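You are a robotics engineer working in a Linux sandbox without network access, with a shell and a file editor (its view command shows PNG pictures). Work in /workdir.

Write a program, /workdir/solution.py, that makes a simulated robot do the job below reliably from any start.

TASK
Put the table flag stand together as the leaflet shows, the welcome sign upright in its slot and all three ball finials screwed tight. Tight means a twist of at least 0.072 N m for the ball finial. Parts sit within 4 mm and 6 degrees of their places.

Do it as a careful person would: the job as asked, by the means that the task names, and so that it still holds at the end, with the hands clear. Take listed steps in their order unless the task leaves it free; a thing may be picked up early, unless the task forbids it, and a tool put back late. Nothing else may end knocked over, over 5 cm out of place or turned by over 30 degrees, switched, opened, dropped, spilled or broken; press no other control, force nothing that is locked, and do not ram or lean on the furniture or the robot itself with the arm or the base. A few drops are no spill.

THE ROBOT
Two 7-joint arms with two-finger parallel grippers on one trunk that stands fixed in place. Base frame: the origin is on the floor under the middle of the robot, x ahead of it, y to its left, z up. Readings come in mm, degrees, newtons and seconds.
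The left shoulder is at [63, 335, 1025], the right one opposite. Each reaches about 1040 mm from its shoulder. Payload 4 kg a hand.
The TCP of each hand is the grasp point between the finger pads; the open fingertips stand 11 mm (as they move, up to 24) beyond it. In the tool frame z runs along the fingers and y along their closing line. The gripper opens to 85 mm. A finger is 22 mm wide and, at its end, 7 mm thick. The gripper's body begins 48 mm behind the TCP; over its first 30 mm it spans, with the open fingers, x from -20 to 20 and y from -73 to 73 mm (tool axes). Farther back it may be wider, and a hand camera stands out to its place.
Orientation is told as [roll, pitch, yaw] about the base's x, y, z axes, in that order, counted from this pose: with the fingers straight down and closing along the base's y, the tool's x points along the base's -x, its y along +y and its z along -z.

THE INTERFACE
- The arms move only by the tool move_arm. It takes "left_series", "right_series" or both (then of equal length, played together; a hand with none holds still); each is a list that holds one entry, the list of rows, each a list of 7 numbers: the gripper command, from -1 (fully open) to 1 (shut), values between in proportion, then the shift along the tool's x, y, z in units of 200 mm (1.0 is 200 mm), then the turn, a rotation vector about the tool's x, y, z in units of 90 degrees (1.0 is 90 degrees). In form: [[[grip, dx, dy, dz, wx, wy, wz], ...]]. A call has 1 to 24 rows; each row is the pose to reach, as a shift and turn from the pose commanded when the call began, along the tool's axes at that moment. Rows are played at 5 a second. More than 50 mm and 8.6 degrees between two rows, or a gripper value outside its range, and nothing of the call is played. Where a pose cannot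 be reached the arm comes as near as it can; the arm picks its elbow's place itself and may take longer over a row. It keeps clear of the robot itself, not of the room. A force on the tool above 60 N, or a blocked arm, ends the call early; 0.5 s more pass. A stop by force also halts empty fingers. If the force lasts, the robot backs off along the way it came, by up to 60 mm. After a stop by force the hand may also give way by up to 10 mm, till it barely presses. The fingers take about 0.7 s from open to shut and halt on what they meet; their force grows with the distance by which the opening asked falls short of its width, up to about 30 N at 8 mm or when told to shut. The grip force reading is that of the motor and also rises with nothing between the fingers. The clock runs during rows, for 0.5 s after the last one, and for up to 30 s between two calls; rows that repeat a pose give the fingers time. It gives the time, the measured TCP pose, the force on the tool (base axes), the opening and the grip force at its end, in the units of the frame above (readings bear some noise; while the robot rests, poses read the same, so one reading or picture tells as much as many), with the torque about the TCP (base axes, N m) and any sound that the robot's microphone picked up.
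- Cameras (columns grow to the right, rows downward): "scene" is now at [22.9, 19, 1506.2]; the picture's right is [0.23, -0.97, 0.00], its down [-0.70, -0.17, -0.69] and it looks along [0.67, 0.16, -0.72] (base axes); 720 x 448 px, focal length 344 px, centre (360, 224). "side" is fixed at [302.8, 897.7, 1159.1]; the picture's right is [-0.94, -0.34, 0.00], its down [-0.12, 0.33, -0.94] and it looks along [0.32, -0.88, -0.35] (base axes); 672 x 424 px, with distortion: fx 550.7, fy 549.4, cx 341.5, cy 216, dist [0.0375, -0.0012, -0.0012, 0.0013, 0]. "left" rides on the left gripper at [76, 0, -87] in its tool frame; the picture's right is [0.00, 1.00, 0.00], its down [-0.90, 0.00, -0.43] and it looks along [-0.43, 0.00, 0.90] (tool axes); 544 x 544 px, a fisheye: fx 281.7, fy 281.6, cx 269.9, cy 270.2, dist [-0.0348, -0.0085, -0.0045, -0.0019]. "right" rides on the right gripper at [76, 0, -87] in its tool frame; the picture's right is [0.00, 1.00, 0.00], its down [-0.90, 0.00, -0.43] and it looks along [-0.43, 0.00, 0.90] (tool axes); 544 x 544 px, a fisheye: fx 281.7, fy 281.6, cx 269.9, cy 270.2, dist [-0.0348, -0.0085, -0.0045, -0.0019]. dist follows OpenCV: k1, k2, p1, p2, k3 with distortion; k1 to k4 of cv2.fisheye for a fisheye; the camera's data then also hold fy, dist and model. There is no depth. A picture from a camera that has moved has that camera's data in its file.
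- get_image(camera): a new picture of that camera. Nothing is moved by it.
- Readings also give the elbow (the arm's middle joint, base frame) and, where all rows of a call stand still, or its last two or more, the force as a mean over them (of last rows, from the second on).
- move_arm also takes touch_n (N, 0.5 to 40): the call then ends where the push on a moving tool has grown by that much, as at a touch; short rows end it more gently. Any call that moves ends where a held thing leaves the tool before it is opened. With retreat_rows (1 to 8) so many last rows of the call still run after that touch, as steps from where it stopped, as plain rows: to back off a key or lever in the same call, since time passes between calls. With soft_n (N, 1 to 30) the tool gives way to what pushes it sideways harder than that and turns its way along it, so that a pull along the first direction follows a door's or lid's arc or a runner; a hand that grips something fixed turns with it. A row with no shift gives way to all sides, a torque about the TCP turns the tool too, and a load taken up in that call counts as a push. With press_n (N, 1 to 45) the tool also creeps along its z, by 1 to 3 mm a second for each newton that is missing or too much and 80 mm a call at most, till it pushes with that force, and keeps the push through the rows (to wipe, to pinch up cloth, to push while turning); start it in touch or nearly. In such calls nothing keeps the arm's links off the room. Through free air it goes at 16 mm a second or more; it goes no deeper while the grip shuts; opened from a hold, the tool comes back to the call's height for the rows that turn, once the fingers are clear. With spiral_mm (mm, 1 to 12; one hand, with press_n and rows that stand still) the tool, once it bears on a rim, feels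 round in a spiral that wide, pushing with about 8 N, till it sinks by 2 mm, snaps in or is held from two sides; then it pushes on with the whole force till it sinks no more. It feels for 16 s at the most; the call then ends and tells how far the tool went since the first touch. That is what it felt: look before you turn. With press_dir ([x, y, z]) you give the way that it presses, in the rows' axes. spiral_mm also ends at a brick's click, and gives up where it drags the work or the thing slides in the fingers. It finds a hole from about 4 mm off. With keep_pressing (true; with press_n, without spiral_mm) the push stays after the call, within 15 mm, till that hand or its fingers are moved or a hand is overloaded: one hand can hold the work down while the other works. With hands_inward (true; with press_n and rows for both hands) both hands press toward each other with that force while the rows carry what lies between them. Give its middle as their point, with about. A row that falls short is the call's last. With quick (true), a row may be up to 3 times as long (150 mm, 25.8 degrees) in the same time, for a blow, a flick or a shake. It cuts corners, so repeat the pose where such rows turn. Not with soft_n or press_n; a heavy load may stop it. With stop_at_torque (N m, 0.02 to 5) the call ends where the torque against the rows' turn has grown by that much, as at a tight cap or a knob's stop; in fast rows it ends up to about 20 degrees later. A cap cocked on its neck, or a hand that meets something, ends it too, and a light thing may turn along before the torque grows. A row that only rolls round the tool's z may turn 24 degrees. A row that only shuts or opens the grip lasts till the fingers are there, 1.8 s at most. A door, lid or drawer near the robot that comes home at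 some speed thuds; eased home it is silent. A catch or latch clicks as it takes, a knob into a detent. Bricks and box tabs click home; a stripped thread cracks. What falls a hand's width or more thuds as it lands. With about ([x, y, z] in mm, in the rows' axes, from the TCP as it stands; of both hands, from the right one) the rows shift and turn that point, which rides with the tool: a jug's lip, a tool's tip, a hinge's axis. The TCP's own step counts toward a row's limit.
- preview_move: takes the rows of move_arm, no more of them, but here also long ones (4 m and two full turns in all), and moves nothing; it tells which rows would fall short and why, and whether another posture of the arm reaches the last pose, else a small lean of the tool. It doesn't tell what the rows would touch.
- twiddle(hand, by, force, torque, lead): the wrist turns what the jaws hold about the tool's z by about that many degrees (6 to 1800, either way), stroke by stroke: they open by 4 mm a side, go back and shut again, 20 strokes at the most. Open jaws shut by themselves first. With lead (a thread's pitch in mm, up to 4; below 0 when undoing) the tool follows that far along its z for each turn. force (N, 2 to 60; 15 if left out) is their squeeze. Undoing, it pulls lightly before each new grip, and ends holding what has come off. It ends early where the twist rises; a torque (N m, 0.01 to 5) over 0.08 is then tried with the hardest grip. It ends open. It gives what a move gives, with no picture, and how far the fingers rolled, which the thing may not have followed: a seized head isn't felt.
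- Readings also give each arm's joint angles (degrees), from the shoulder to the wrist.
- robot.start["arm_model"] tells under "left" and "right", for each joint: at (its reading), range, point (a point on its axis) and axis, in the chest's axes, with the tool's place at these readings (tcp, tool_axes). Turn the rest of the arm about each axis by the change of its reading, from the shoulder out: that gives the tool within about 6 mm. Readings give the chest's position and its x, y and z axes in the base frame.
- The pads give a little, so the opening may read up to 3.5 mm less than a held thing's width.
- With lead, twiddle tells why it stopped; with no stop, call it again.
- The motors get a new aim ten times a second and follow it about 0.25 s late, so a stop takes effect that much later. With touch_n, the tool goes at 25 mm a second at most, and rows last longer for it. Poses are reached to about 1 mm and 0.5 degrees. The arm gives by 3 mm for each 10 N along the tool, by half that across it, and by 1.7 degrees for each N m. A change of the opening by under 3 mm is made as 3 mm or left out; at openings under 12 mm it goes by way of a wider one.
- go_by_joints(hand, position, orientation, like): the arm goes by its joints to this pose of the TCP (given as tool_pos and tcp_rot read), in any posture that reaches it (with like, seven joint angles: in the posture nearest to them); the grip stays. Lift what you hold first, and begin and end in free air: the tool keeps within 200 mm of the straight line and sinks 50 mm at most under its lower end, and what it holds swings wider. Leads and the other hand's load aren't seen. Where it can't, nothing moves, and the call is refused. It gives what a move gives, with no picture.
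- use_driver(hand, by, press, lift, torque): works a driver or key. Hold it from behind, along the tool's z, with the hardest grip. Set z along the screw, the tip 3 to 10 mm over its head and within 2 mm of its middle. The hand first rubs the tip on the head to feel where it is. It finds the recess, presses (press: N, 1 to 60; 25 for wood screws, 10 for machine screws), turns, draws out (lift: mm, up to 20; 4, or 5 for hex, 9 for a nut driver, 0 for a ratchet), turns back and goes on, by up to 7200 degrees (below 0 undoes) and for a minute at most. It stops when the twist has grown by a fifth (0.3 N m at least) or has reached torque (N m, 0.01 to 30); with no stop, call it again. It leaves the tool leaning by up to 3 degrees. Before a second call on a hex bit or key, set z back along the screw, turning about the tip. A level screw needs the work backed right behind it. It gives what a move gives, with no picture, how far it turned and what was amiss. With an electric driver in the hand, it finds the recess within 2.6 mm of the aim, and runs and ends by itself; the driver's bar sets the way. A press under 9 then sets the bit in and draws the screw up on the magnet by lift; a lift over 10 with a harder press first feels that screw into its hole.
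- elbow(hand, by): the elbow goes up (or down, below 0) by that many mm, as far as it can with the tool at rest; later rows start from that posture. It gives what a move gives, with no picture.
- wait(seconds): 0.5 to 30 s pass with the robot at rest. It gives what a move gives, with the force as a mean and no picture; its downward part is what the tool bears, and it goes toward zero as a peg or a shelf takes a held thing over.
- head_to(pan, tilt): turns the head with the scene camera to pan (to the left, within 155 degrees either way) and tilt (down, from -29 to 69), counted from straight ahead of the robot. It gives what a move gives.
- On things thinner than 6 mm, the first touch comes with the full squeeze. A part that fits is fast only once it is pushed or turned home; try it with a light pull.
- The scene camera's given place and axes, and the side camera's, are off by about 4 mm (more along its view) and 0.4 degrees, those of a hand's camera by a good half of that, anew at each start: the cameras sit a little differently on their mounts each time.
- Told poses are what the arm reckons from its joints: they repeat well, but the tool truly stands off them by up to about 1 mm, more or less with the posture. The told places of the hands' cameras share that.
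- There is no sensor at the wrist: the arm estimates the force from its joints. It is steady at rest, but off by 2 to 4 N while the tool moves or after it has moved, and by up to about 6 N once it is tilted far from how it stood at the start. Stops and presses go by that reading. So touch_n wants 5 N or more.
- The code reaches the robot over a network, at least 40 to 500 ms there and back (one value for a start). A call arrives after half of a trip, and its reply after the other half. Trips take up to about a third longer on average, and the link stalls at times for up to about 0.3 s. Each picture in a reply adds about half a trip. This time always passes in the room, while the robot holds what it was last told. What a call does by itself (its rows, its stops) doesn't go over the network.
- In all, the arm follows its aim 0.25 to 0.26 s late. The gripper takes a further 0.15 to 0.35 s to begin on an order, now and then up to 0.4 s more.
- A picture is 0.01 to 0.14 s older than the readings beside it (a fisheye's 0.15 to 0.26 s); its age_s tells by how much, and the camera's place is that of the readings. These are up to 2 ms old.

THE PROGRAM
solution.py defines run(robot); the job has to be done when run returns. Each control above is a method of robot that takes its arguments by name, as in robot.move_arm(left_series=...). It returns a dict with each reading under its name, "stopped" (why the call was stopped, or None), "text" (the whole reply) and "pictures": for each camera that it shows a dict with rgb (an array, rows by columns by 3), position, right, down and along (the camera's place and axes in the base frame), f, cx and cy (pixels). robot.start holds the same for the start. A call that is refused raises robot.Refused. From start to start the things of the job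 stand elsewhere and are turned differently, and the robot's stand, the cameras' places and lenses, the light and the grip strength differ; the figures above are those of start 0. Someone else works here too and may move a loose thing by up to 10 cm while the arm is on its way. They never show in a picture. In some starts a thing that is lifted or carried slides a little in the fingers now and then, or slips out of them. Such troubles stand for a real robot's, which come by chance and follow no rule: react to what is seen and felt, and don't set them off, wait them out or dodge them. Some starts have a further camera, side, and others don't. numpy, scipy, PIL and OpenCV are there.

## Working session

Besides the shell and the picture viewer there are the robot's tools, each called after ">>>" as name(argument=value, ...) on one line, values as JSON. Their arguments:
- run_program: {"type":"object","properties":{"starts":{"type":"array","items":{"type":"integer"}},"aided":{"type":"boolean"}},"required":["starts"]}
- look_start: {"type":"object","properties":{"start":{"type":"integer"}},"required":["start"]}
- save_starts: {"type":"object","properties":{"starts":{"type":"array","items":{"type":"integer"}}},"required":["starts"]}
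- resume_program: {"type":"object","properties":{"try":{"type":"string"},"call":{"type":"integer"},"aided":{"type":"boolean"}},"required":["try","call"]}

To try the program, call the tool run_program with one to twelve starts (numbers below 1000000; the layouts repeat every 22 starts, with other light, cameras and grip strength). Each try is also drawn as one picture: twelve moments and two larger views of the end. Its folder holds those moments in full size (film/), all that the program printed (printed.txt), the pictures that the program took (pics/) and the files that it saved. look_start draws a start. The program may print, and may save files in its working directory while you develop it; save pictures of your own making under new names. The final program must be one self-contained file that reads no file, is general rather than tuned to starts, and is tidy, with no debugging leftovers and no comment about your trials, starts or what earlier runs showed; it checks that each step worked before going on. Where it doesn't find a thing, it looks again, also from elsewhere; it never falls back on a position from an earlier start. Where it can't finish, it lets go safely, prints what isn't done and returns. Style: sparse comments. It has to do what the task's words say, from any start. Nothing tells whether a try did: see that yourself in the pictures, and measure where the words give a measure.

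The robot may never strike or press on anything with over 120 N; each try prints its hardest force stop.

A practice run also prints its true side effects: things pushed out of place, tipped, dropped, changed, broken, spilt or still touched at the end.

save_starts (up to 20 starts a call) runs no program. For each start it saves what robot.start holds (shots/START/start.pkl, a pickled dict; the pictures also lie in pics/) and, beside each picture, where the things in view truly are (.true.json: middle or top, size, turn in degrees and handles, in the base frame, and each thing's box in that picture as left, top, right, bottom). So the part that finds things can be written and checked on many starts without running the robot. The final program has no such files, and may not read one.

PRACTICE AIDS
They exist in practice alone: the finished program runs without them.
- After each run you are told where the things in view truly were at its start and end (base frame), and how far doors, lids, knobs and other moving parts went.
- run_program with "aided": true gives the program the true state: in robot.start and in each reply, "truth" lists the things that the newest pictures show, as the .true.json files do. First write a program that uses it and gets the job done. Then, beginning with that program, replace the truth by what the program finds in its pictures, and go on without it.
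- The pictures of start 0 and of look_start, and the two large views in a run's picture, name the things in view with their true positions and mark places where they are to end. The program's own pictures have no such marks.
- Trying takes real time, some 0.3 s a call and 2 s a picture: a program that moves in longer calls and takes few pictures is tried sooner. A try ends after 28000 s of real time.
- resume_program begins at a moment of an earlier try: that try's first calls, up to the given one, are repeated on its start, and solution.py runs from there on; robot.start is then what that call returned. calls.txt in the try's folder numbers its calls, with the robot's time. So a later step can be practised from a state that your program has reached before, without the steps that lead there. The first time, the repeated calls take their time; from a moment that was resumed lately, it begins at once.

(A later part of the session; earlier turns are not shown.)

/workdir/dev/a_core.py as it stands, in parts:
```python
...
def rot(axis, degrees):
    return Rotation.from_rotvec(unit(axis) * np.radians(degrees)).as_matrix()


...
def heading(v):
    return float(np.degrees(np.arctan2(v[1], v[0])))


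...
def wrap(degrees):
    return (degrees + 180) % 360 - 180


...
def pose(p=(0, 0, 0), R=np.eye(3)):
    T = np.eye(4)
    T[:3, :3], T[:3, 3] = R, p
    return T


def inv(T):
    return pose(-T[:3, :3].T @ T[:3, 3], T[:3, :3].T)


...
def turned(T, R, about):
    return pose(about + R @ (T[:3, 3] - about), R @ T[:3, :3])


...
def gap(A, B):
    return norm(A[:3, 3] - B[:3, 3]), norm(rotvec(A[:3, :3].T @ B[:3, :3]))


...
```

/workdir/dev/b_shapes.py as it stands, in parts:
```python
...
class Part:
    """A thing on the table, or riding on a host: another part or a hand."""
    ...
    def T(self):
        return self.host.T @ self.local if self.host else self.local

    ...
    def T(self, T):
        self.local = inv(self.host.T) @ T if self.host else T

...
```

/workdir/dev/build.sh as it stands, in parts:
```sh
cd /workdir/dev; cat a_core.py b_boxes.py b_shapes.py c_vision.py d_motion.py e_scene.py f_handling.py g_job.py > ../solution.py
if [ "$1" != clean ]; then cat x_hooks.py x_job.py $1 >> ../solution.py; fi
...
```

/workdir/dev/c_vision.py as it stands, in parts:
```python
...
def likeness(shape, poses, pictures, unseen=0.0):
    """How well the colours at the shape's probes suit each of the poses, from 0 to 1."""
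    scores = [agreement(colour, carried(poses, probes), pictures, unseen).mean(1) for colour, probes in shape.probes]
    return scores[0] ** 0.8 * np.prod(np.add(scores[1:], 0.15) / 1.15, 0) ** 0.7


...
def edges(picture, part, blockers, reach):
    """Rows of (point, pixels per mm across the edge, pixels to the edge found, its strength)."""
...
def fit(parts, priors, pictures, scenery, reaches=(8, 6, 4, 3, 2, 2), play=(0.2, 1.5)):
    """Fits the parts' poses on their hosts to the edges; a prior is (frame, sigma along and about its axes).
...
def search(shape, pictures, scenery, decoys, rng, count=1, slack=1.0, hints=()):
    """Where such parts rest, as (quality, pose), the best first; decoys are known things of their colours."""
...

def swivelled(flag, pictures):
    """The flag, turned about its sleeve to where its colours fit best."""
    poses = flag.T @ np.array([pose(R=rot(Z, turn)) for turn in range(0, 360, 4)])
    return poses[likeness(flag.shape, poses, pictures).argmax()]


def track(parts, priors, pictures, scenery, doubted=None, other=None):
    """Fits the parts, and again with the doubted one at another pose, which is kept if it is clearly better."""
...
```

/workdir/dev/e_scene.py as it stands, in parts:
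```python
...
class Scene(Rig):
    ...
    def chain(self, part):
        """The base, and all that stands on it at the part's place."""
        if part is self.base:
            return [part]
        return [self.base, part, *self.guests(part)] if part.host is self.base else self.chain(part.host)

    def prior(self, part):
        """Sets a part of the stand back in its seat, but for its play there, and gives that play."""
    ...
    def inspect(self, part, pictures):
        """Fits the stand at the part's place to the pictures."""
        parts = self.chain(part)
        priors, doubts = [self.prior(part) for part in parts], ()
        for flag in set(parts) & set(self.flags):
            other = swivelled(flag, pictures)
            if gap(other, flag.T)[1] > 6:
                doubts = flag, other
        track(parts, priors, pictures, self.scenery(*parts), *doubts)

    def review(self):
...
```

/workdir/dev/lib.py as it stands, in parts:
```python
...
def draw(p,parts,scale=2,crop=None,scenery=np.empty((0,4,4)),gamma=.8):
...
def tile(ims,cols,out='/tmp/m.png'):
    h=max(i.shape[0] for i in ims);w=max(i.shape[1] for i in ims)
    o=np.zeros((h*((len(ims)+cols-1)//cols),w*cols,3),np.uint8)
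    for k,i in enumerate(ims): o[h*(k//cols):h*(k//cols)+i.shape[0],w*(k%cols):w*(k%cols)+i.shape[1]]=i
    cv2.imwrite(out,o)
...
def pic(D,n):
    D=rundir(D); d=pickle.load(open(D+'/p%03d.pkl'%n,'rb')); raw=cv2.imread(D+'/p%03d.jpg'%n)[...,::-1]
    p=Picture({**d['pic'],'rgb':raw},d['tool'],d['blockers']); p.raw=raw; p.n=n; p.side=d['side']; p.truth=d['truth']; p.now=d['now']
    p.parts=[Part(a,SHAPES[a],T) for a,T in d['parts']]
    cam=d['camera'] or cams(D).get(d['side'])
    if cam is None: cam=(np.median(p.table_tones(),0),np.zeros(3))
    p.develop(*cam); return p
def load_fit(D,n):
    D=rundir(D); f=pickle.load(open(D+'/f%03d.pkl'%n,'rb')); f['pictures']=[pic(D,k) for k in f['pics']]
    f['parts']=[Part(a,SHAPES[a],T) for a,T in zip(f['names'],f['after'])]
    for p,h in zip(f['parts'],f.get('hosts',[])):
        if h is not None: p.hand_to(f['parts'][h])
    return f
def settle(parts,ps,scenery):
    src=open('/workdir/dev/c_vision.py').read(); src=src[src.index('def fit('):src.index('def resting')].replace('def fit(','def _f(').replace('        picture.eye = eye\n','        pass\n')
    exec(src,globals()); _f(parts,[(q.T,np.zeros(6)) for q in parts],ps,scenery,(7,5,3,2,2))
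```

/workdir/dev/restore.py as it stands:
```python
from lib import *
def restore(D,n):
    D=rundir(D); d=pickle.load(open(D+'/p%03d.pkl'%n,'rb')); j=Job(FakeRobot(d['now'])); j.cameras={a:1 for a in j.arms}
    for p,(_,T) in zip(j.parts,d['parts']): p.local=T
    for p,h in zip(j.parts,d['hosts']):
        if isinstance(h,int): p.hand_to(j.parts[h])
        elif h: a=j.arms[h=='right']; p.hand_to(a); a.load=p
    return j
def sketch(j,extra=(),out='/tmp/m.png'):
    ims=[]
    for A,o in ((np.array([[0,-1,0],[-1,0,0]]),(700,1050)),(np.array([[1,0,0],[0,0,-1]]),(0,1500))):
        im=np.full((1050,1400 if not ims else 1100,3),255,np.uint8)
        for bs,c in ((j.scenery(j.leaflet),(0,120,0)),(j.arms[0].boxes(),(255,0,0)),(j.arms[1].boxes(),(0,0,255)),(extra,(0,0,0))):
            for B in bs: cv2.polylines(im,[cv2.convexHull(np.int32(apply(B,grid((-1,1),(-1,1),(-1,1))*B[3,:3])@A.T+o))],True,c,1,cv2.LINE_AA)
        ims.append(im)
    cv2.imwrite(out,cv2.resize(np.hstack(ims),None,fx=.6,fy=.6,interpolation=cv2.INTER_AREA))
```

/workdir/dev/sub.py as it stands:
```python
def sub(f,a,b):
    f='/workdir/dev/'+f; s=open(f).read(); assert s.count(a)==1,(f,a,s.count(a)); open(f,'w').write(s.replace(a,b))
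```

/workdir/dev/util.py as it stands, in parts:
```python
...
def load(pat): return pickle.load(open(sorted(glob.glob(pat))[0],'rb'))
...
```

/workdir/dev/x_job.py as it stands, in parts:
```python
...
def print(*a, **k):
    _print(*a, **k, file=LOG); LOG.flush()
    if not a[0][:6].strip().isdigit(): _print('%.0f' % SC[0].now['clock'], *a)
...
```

View /tmp/m.png

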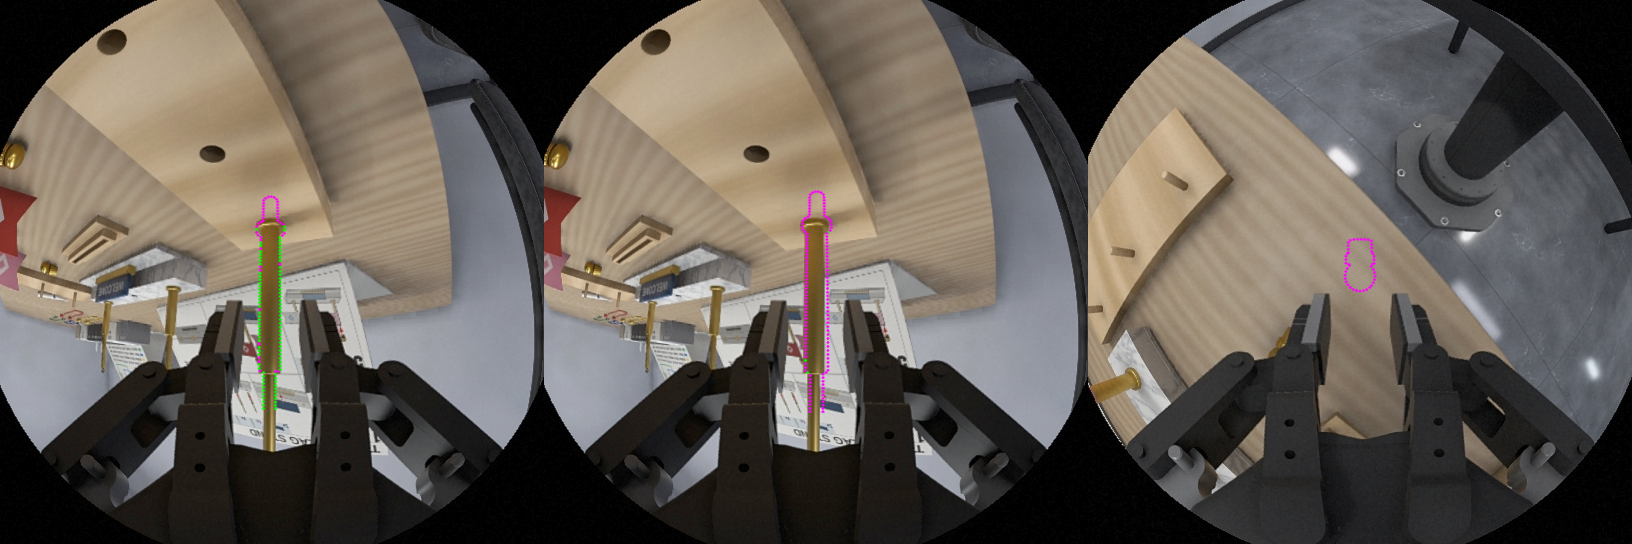

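```bash
cd /workdir/dev; cat > ttw2.py <<'E'
import re,sys,glob,numpy as np
for D in sys.argv[1:]:
    for b in open(D+'/log.txt').read().split('screwing_plan')[1:]:
        L=b.split('STEP')[0].split('\n'); tot=0; o=[]; first=[l.split()[-1] for l in L if l.split()[1:2]==['left']][:1]; e=[]
        for i,l in enumerate(L):
            if ' twist ' in l and L[i+2].split()[1:2]==['left']:
                tot-=float(l.split()[2]); o.append(float(L[i+2].split()[-1])-max(0,4.95-tot/450))
                y=re.findall(r'yaw (-?\d+)/(-?\d+)',L[i+1]); e.append(abs((int(y[-1][0])-int(y[-1][1])+180)%360-180) if y else -1)
        print(D[-2:],first,' '.join('%.1f'%x for x in o[::2]),'| yawerr',max(e,default=0))
E
python ttw2.py /workdir/runs/028*
```

```text
21 ['4.84'] -0.1 -0.1 -0.1 -0.4 -0.9 -0.6 -0.2 -0.2 -0.1 -0.1 0.0 0.0 | yawerr 49
21 ['5.29'] 0.2 0.2 0.2 0.2 0.3 -0.4 -0.8 -0.2 -0.3 -0.1 -0.0 | yawerr 1
21 ['4.69'] -0.2 -0.2 -0.2 -0.2 -0.0 -0.1 -0.2 -0.2 -0.3 0.0 0.2 0.5 0.1 | yawerr 80
45 ['4.76'] -0.0 -0.0 -0.1 -0.2 -0.2 -0.1 -0.3 -0.8 -0.7 -0.5 -0.3 -0.2 0.2 | yawerr 6
45 ['4.94'] -0.3 -0.2 -0.3 -0.2 -0.2 -0.6 -0.5 -0.4 -0.4 -0.5 -0.3 -0.1 | yawerr 1
45 ['4.52'] -0.5 -0.5 -0.5 -0.3 -0.6 -0.7 -1.0 -0.7 -0.7 -0.4 -0.3 -0.1 0.0 | yawerr 1
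46 ['5.01'] 0.0 0.1 -0.0 -0.2 -0.1 0.1 -0.9 -0.6 -0.6 -0.4 -0.1 -0.1 -0.0 | yawerr 1
46 ['5.21'] -0.0 -0.2 -0.2 0.0 -0.2 -0.2 -0.3 -0.1 -0.2 -0.2 0.1 | yawerr 1
46 ['4.78'] -0.3 -0.4 -0.3 -0.2 -0.4 -0.4 -0.3 -0.2 -0.3 -0.2 0.0 0.0 | yawerr 1
47 ['4.58'] -0.4 -0.3 -0.3 -0.1 -0.5 -1.0 -1.0 -0.5 -0.4 -0.3 -0.3 -0.2 0.0 | yawerr 1
47 ['4.96'] -0.2 -0.2 -0.2 -0.1 0.1 -0.6 -0.3 -0.3 -0.1 -0.2 -0.2 0.0 | yawerr 1
47 ['4.79'] -0.3 -0.2 -0.2 -0.4 -0.5 -0.7 -0.3 -0.2 -0.2 -0.2 0.0 | yawerr 1
48 ['4.68'] 0.2 0.4 0.4 0.6 0.7 0.4 -0.2 0.3 0.3 0.4 | yawerr 7
48 ['4.92'] -0.3 -0.2 -0.4 -0.3 -0.2 -0.3 -0.4 -0.3 -0.2 -0.2 -0.1 0.0 | yawerr 1
48 ['4.53'] -0.4 -0.5 -0.5 -0.5 -0.6 -0.7 -1.0 -0.7 -0.4 -0.3 -0.3 -0.1 | yawerr 1
49 ['5.07'] 0.1 0.2 0.1 0.1 0.1 -0.4 -0.7 -0.2 -0.1 0.1 0.2 | yawerr 1
49 ['4.94'] -0.0 -0.1 -0.0 -0.1 0.1 -0.4 -0.5 -0.2 -0.2 -0.2 -0.1 0.1 0.0 | yawerr 1
49 ['4.80'] -0.3 -0.3 -0.2 -0.6 -0.6 -0.5 -0.6 -0.3 -0.4 -0.3 -0.1 0.1 | yawerr 1
50 ['5.24'] -0.1 -0.1 0.1 0.1 0.1 -0.3 -0.6 -0.1 -0.0 -0.2 0.0 | yawerr 1
50 ['5.02'] -0.2 -0.2 -0.2 -0.1 -0.1 -0.6 -0.6 -0.4 -0.3 -0.4 -0.2 -0.1 0.0 | yawerr 1
50 ['4.67'] -0.4 -0.4 -0.2 -0.5 -1.4 -1.3 -1.1 -0.4 -0.3 -0.3 -0.2 | yawerr 1
51 ['4.59'] -0.4 -0.4 -0.4 -0.3 -0.3 -0.5 -0.9 -0.6 -0.5 -0.3 -0.2 -0.2 0.0 | yawerr 1
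51 ['4.89'] -0.3 -0.4 -0.4 -0.4 -0.6 -0.7 -0.6 -0.4 -0.4 -0.3 -0.2 -0.1 | yawerr 1
51 ['4.83'] -0.2 -0.2 -0.2 -0.3 -0.3 -0.8 -0.3 -0.2 -0.2 -0.0 0.1 | yawerr 1
52 ['4.82'] 0.2 0.2 0.3 0.2 0.3 0.1 -0.6 -0.3 -0.1 -0.1 -0.0 0.0 | yawerr 1
52 ['5.54'] 0.6 0.6 0.6 0.6 0.4 0.4 0.4 0.3 -0.2 -0.2 -0.1 0.1 | yawerr 1
52 ['5.09'] 0.1 0.0 0.3 0.2 -0.6 -0.2 -0.5 -0.1 0.1 0.1 0.1 | yawerr 1
53 ['4.57'] -0.2 -0.2 -0.1 -0.1 -0.1 -0.4 -0.8 -0.7 -0.5 -0.3 -0.3 -0.3 -0.1 | yawerr 1
53 ['4.88'] -0.0 -0.1 -0.1 -0.1 -0.1 -0.5 -0.3 -0.4 -0.2 -0.3 -0.1 0.0 | yawerr 1
53 ['4.80'] -0.3 -0.5 -0.5 -0.6 -0.9 -0.5 -0.4 -0.4 -0.4 | yawerr 1
56 ['4.99'] 0.2 0.4 0.5 0.5 0.2 -0.2 0.3 0.9 | yawerr 1
56 ['4.89'] 0.3 0.1 0.2 0.2 0.2 0.2 -0.2 -0.0 0.0 -0.0 0.2 0.2 | yawerr 30
```

```bash
cd /workdir/dev; python - <<'E'
import re
L=open('/workdir/runs/028_start21/log.txt').read().split('screwing_plan')
for b in (L[1],L[3]):
    b=b.split('STEP')[0].split('\n'); print(b[0])
    for l in b[-26:]:
        if 'inspect' in l: print(l[:30],re.findall(r'(?:white |pink f) \S+ ',l),re.findall(r'yaw (-?\d+/-?\d+)',l)[-1])
        elif 'twist' in l: print(l[:22],end='')
E
```

```text
 ('left', array([ 18. ,  61.8, -88.2]), array([712.9, 171.5, 811.5]), 'lean 80')
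  1257  twist -50 open  1258  inspect f68 p141 base  ['white  85/185 '] 59/59
  1264  twist -50 open  1265  inspect f69 p142 base  ['white  80/184 '] 59/59
  1271  twist -50 open  1272  inspect f70 p143 base  ['white  79/183 '] 58/58
  1278  twist -50 open  1279  inspect f71 p144 base  ['white  79/174 '] 50/50
  1286  twist -50 open  1287  inspect f72 p145 base  ['white  24/170 '] 45/23
  1293  twist -50 open  1294  inspect f73 p146 base  ['white  23/171 '] 46/-3
  1300  twist -50 open  1302  inspect f74 p147 base  ['white  68/155 '] -31/-30
  1310  inspect f75 p148,149 b ['white  70/124 '] -30/-30
  1318  twist 116 open  1322  inspect f76 p150,151 b ['white  76/127 '] 86/86
 ('right', array([ 18. ,  86.4, -33.6]), array([702.9,  -0.4, 811.4]), 'lean 80')
  2046  inspect f135 p225 base ['pink f 164/222 '] 42/42
  2052  twist -50 open  2054  inspect f136 p226 base ['pink f 162/218 '] 42/42
  2060  twist -50 open  2061  inspect f137 p227 base ['pink f 149/198 '] 28/28
  2067  twist -50 open  2068  inspect f138 p228 base ['pink f 48/206 '] 29/3
  2074  twist -50 open  2075  inspect f139 p229 base ['pink f 30/201 '] 31/-32
  2082  twist -50 open  2083  inspect f140 p230 base ['pink f 18/210 '] 33/-47
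  2089  twist -50 open  2090  inspect f141 p231 base ['pink f 146/189 '] -66/-66
  2098  inspect f142 p232,233  ['pink f 32/59 '] -66/-66
  2107  twist 120 open  2110  inspect f143 p234,235  ['pink f 65/125 '] 54/54
  2117  twist 32 open   2120  inspect f144 p236,237  ['pink f 95/123 '] 86/86
```

```bash
cd /workdir/dev; python - <<'E'
from lib import *
ims=[]
for n,true in ((72,23),(73,-3),(138,3),(139,-32),(140,-47)):
    f=load_fit('028_start21',n); fl=[p for p in f['parts'] if 'flag' in p.name][0]
    ys=np.arange(-90,91,8); poses=np.array([turned(fl.T,rot(Z,y-heading(fl.T[:3,0])),fl.T[:3,3]) for y in ys])
    l=likeness(fl.shape,poses,f['pictures']); print(n,true,heading(swivelled(fl,f['pictures'])[:3,0]).__round__(),' '.join('%d:%.0f'%(y,100*v) for y,v in zip(ys,l)))
    ims.append(draw(f['pictures'][0],f['parts'],1.3,(fl.T[:3,3],150)))
tile(ims,4)
E
```

```text
72 23 -139 -90:0 -82:0 -74:0 -66:0 -58:0 -50:0 -42:0 -34:0 -26:0 -18:0 -10:0 -2:0 6:0 14:0 22:0 30:0 38:0 46:0 54:0 62:0 70:0 78:0 86:0
73 -3 -6 -90:0 -82:0 -74:0 -66:0 -58:0 -50:0 -42:0 -34:0 -26:0 -18:0 -10:0 -2:0 6:0 14:0 22:0 30:0 38:0 46:0 54:0 62:0 70:0 78:0 86:0
138 3 61 -90:7 -82:8 -74:7 -66:6 -58:10 -50:15 -42:17 -34:6 -26:4 -18:4 -10:4 -2:7 6:20 14:22 22:24 30:22 38:25 46:28 54:29 62:32 70:32 78:23 86:25
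139 -32 75 -90:9 -82:8 -74:8 -66:9 -58:11 -50:17 -42:24 -34:6 -26:4 -18:4 -10:7 -2:17 6:20 14:25 22:23 30:23 38:23 46:23 54:26 62:22 70:26 78:25 86:25
140 -47 -47 -90:9 -82:8 -74:8 -66:9 -58:14 -50:16 -42:5 -34:4 -26:4 -18:4 -10:6 -2:17 6:20 14:31 22:21 30:21 38:21 46:23 54:22 62:25 70:28 78:24 86:23
```

View /tmp/m.png

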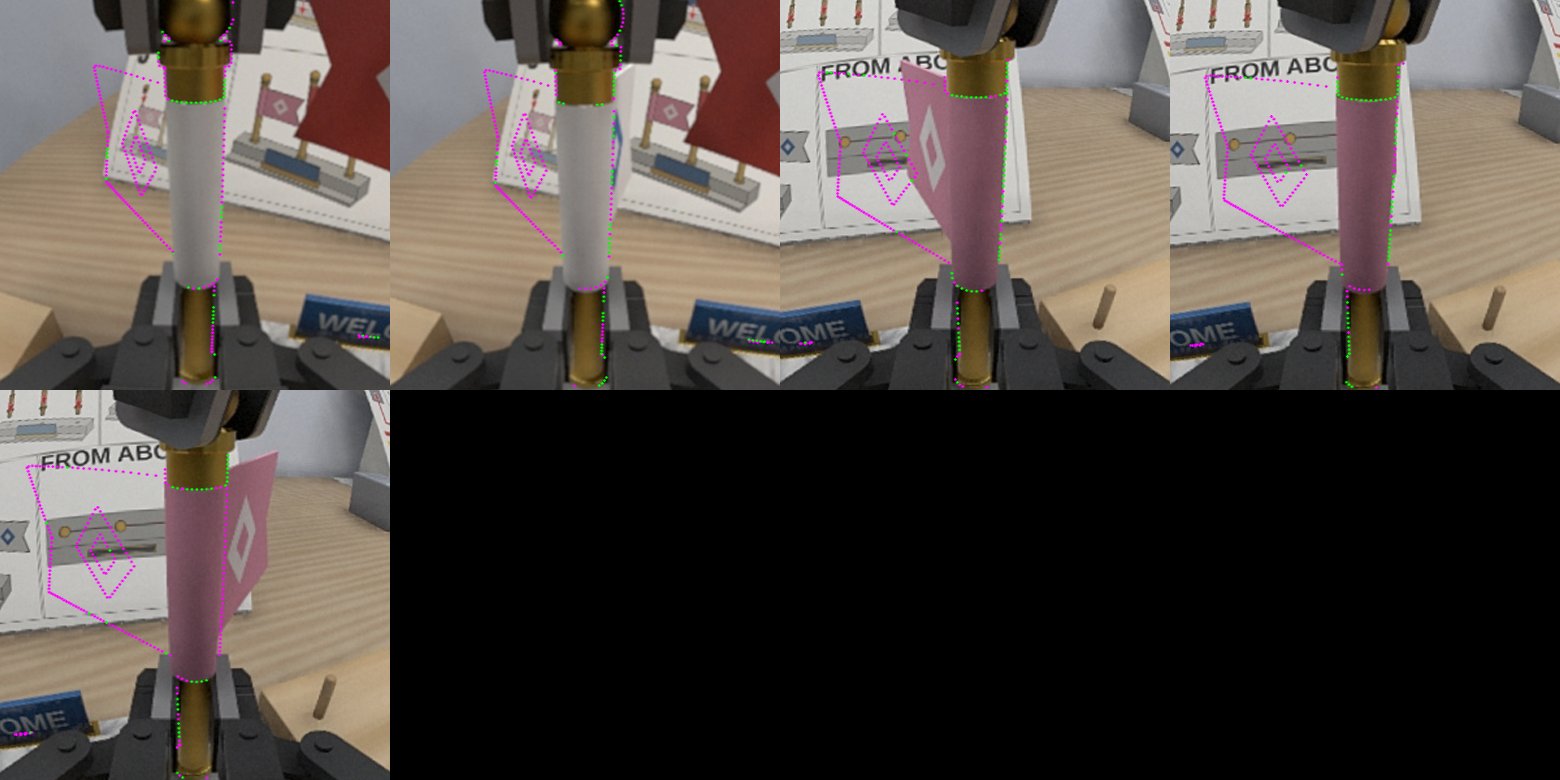

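```bash
cd /workdir/dev; python - <<'E'
from sub import sub
sub('c_vision.py','''def swivelled(flag, pictures):
    """The flag, turned about its sleeve to where its colours fit best."""
    poses = flag.T @ np.array([pose(R=rot(Z, turn)) for turn in range(0, 360, 4)])
    return poses[likeness(flag.shape, poses, pictures).argmax()]
''','''def swivelled(flag, pictures, scenery):
    """The flag's pose, turned about its sleeve if its edges fit clearly better so."""
    def support(turn):
        part = Part("", flag.shape, flag.T @ pose(R=rot(Z, turn)))
        rows = np.vstack([edges(picture, part, np.concatenate([scenery, picture.blockers]), 5) for picture in pictures])
        return (rows[:, 7] / (1 + (rows[:, 6] / 2.5) ** 4) - 0.4).sum() + 6 * (turn == 0) - abs(turn) / 30

    return flag.T @ pose(R=rot(Z, max(range(-180, 180, 4), key=support)))
''')
sub('e_scene.py','''        parts = self.chain(part)
        priors, doubts = [self.prior(part) for part in parts], ()
        for flag in set(parts) & set(self.flags):
            other = swivelled(flag, pictures)
            if gap(other, flag.T)[1] > 6:
                doubts = flag, other
        track(parts, priors, pictures, self.scenery(*parts), *doubts)
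''','''        parts = self.chain(part)
        priors, scenery = [self.prior(part) for part in parts], self.scenery(*parts)
        starts = [part.local for part in parts]
        fit(parts, priors, pictures, scenery)
        for i, flag in enumerate(parts):
            if flag in self.flags:
                turn = inv(flag.T) @ swivelled(flag, pictures, self.scenery(flag))
''')
E
python - <<'E'
from sub import sub
sub('e_scene.py','''        parts = self.chain(part)
        priors, scenery = [self.prior(part) for part in parts], self.scenery(*parts)
        starts = [part.local for part in parts]
        fit(parts, priors, pictures, scenery)
        for i, flag in enumerate(parts):
            if flag in self.flags:
                turn = inv(flag.T) @ swivelled(flag, pictures, self.scenery(flag))
''','''        parts = self.chain(part)
        fit(parts, [*map(self.prior, parts)], pictures, self.scenery(*parts))
        for flag in set(parts) & set(self.flags):
            before, flag.T = flag.T, swivelled(flag, pictures, self.scenery(flag))
            if gap(before, flag.T)[1] > 1:
                fit(parts, [*map(self.prior, parts)], pictures, self.scenery(*parts))
''')
E
cat > tsw.py <<'E'
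from restore import *
import re
rng=np.random.default_rng(0); t=0
for D in sys.argv[1:]:
    o=[]; L=[l for l in open(D+'/log.txt') if ' inspect ' in l and re.search('white |pink f|red fl',l)]
    for i,l in enumerate(L):
        y=re.findall(r'yaw (-?\d+)/(-?\d+)',l)
        if len(y)<2: continue
        bad=abs(wrap(int(y[-1][0])-int(y[-1][1])))>4
        if not bad and i%9: continue
        f=pickle.load(open(D+'/f%03d.pkl'%int(re.search(r' f(\d+)',l).group(1)),'rb')); j=restore(D,f['pics'][-1]); ps=[pic(D,k) for k in f['pics']]
        fl=[p for p in j.flags if p.name in f['names']][0]
        if not fl.host: continue
        d=0 if bad or i%2 else rng.uniform(-50,50)
        fl.T=turned(fl.T,rot(Z,d),fl.T[:3,3]); t0=time.time(); j.inspect(fl,ps); t=time.time()-t0
        o.append('%s%.0f'%('*'*bad+'~'*bool(d),wrap(heading(fl.T[:3,0])-int(y[-1][1]))))
    print(D[-2:],'%.1fs'%t,' '.join(o),flush=True)
E
export OMP_NUM_THREADS=1; python tsw.py /workdir/runs/028*
```

```text
21 0.5s ~-0 1 ~-0 *-10 *16 -1 ~0 0 ~-1 -0 ~1 *-34 *6 *0
44 0.7s ~-0
45 0.5s ~-0 -0 ~0 1 *0 ~0 -1 ~-0 -0 ~0 0 ~1
46 0.7s ~-1 0 ~74 1 ~-0 -0 ~-0 -1 ~0 0
47 0.6s ~-1 -1 ~-0 -0 ~-1 -0 ~-0 -0 ~-1 -0
48 0.5s ~15 *-6 *-7 *-7 *-7 *-7 *-7 *-7 *-7 *-7 *-7 *-7 *-7 0 ~-1 -0 ~0 0 ~-0
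49 0.5s ~-0 -0 ~-1 -0 ~73 0 ~1 -0 ~0 -0
50 0.6s ~-0 0 ~-1 0 ~-1 -0 ~1 0 ~-0 0
51 0.7s ~-1 0 ~0 1 ~-1 0 ~-1 -1 ~-0 -0
52 0.5s ~-1 -0 ~-0 1 ~1 0 ~0 -0 ~0 72
53 0.7s ~-1 -0 ~-0 -0 ~-1 -1 ~72 -1 ~-1 -0
56 0.8s ~1 0 ~0 0 ~-0 *6 -1 ~-0
```

```bash
cd /workdir/dev; python - <<'E'
s=open('tsw.py').read()
s=s.replace("        o.append(","""        if abs(wrap(heading(fl.T[:3,0])-int(y[-1][1])))>12: IM+=[draw(p,j.chain(fl),1,(fl.T[:3,3],190)) for p in ps]; print(D[-2:],f['pics'],y[-1],round(heading(fl.T[:3,0])),round(d))
        o.append(""").replace("t=0\n","t=0; IM=[]\n")+"tile(IM,4)\n"
open('tsw.py','w').write(s)
E
export OMP_NUM_THREADS=1; python tsw.py /workdir/runs/028_start{46,49,52,53,48}
```

```text
46 0.7s ~-1 0 ~-0 1 ~-0 -0 ~-0 -1 ~0 0
49 [134] ('-39', '-38') 6 11
49 0.6s ~-0 -0 ~44 -0 ~0 0 ~1 -0 ~0 -0
52 [250] ('-79', '-79') -7 0
52 0.5s ~-1 -0 ~-0 1 ~1 0 ~0 -0 ~0 72
53 0.7s ~-1 -0 ~-0 -0 ~-1 -1 ~-1 -1 ~-1 -0
48 0.5s ~-2 *-6 *-7 *-7 *-7 *-7 *-7 *-7 *-7 *-7 *-7 *-7 *-7 0 ~-1 -0 ~0 0 ~-0
```

View /tmp/m.png

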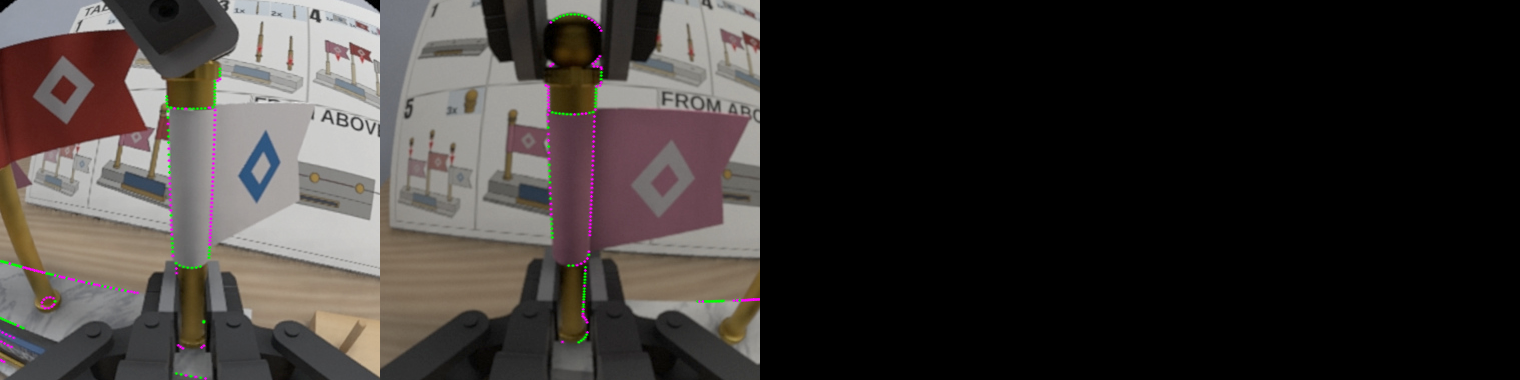

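```bash
cd /workdir; ls; ls dev; wc -l dev/[a-g]_*.py; ls runs | tail -15
```

```text
dev
pics
runs
shots
solution.py
start0
summ.py
a_core.py
b_boxes.py
b_shapes.py
base0.py
build.sh
c_vision.py
collect.py
core.py
d_motion.py
e_scene.py
exp.py
f_handling.py
g_job.py
lay.py
lib.py
mont.py
old27
old28
restore.py
show.py
sim.py
stats.py
sub.py
t1.py
t_tmp.py
t_tmp2.py
tcal.py
tchk.py
tdims.py
tdraw.py
tex.py
tplan.py
trect.py
tsearch.py
tsurvey.py
tsw.py
ttw.py
ttw2.py
util.py
x_hooks.py
x_job.py
x_survey.py
  183 dev/a_core.py
  105 dev/b_boxes.py
  208 dev/b_shapes.py
  353 dev/c_vision.py
  196 dev/d_motion.py
  264 dev/e_scene.py
  320 dev/f_handling.py
  341 dev/g_job.py
 1970 total
027_start21
027_start7
027_start9
028_start21
028_start44
028_start45
028_start46
028_start47
028_start48
028_start49
028_start50
028_start51
028_start52
028_start53
028_start56
```

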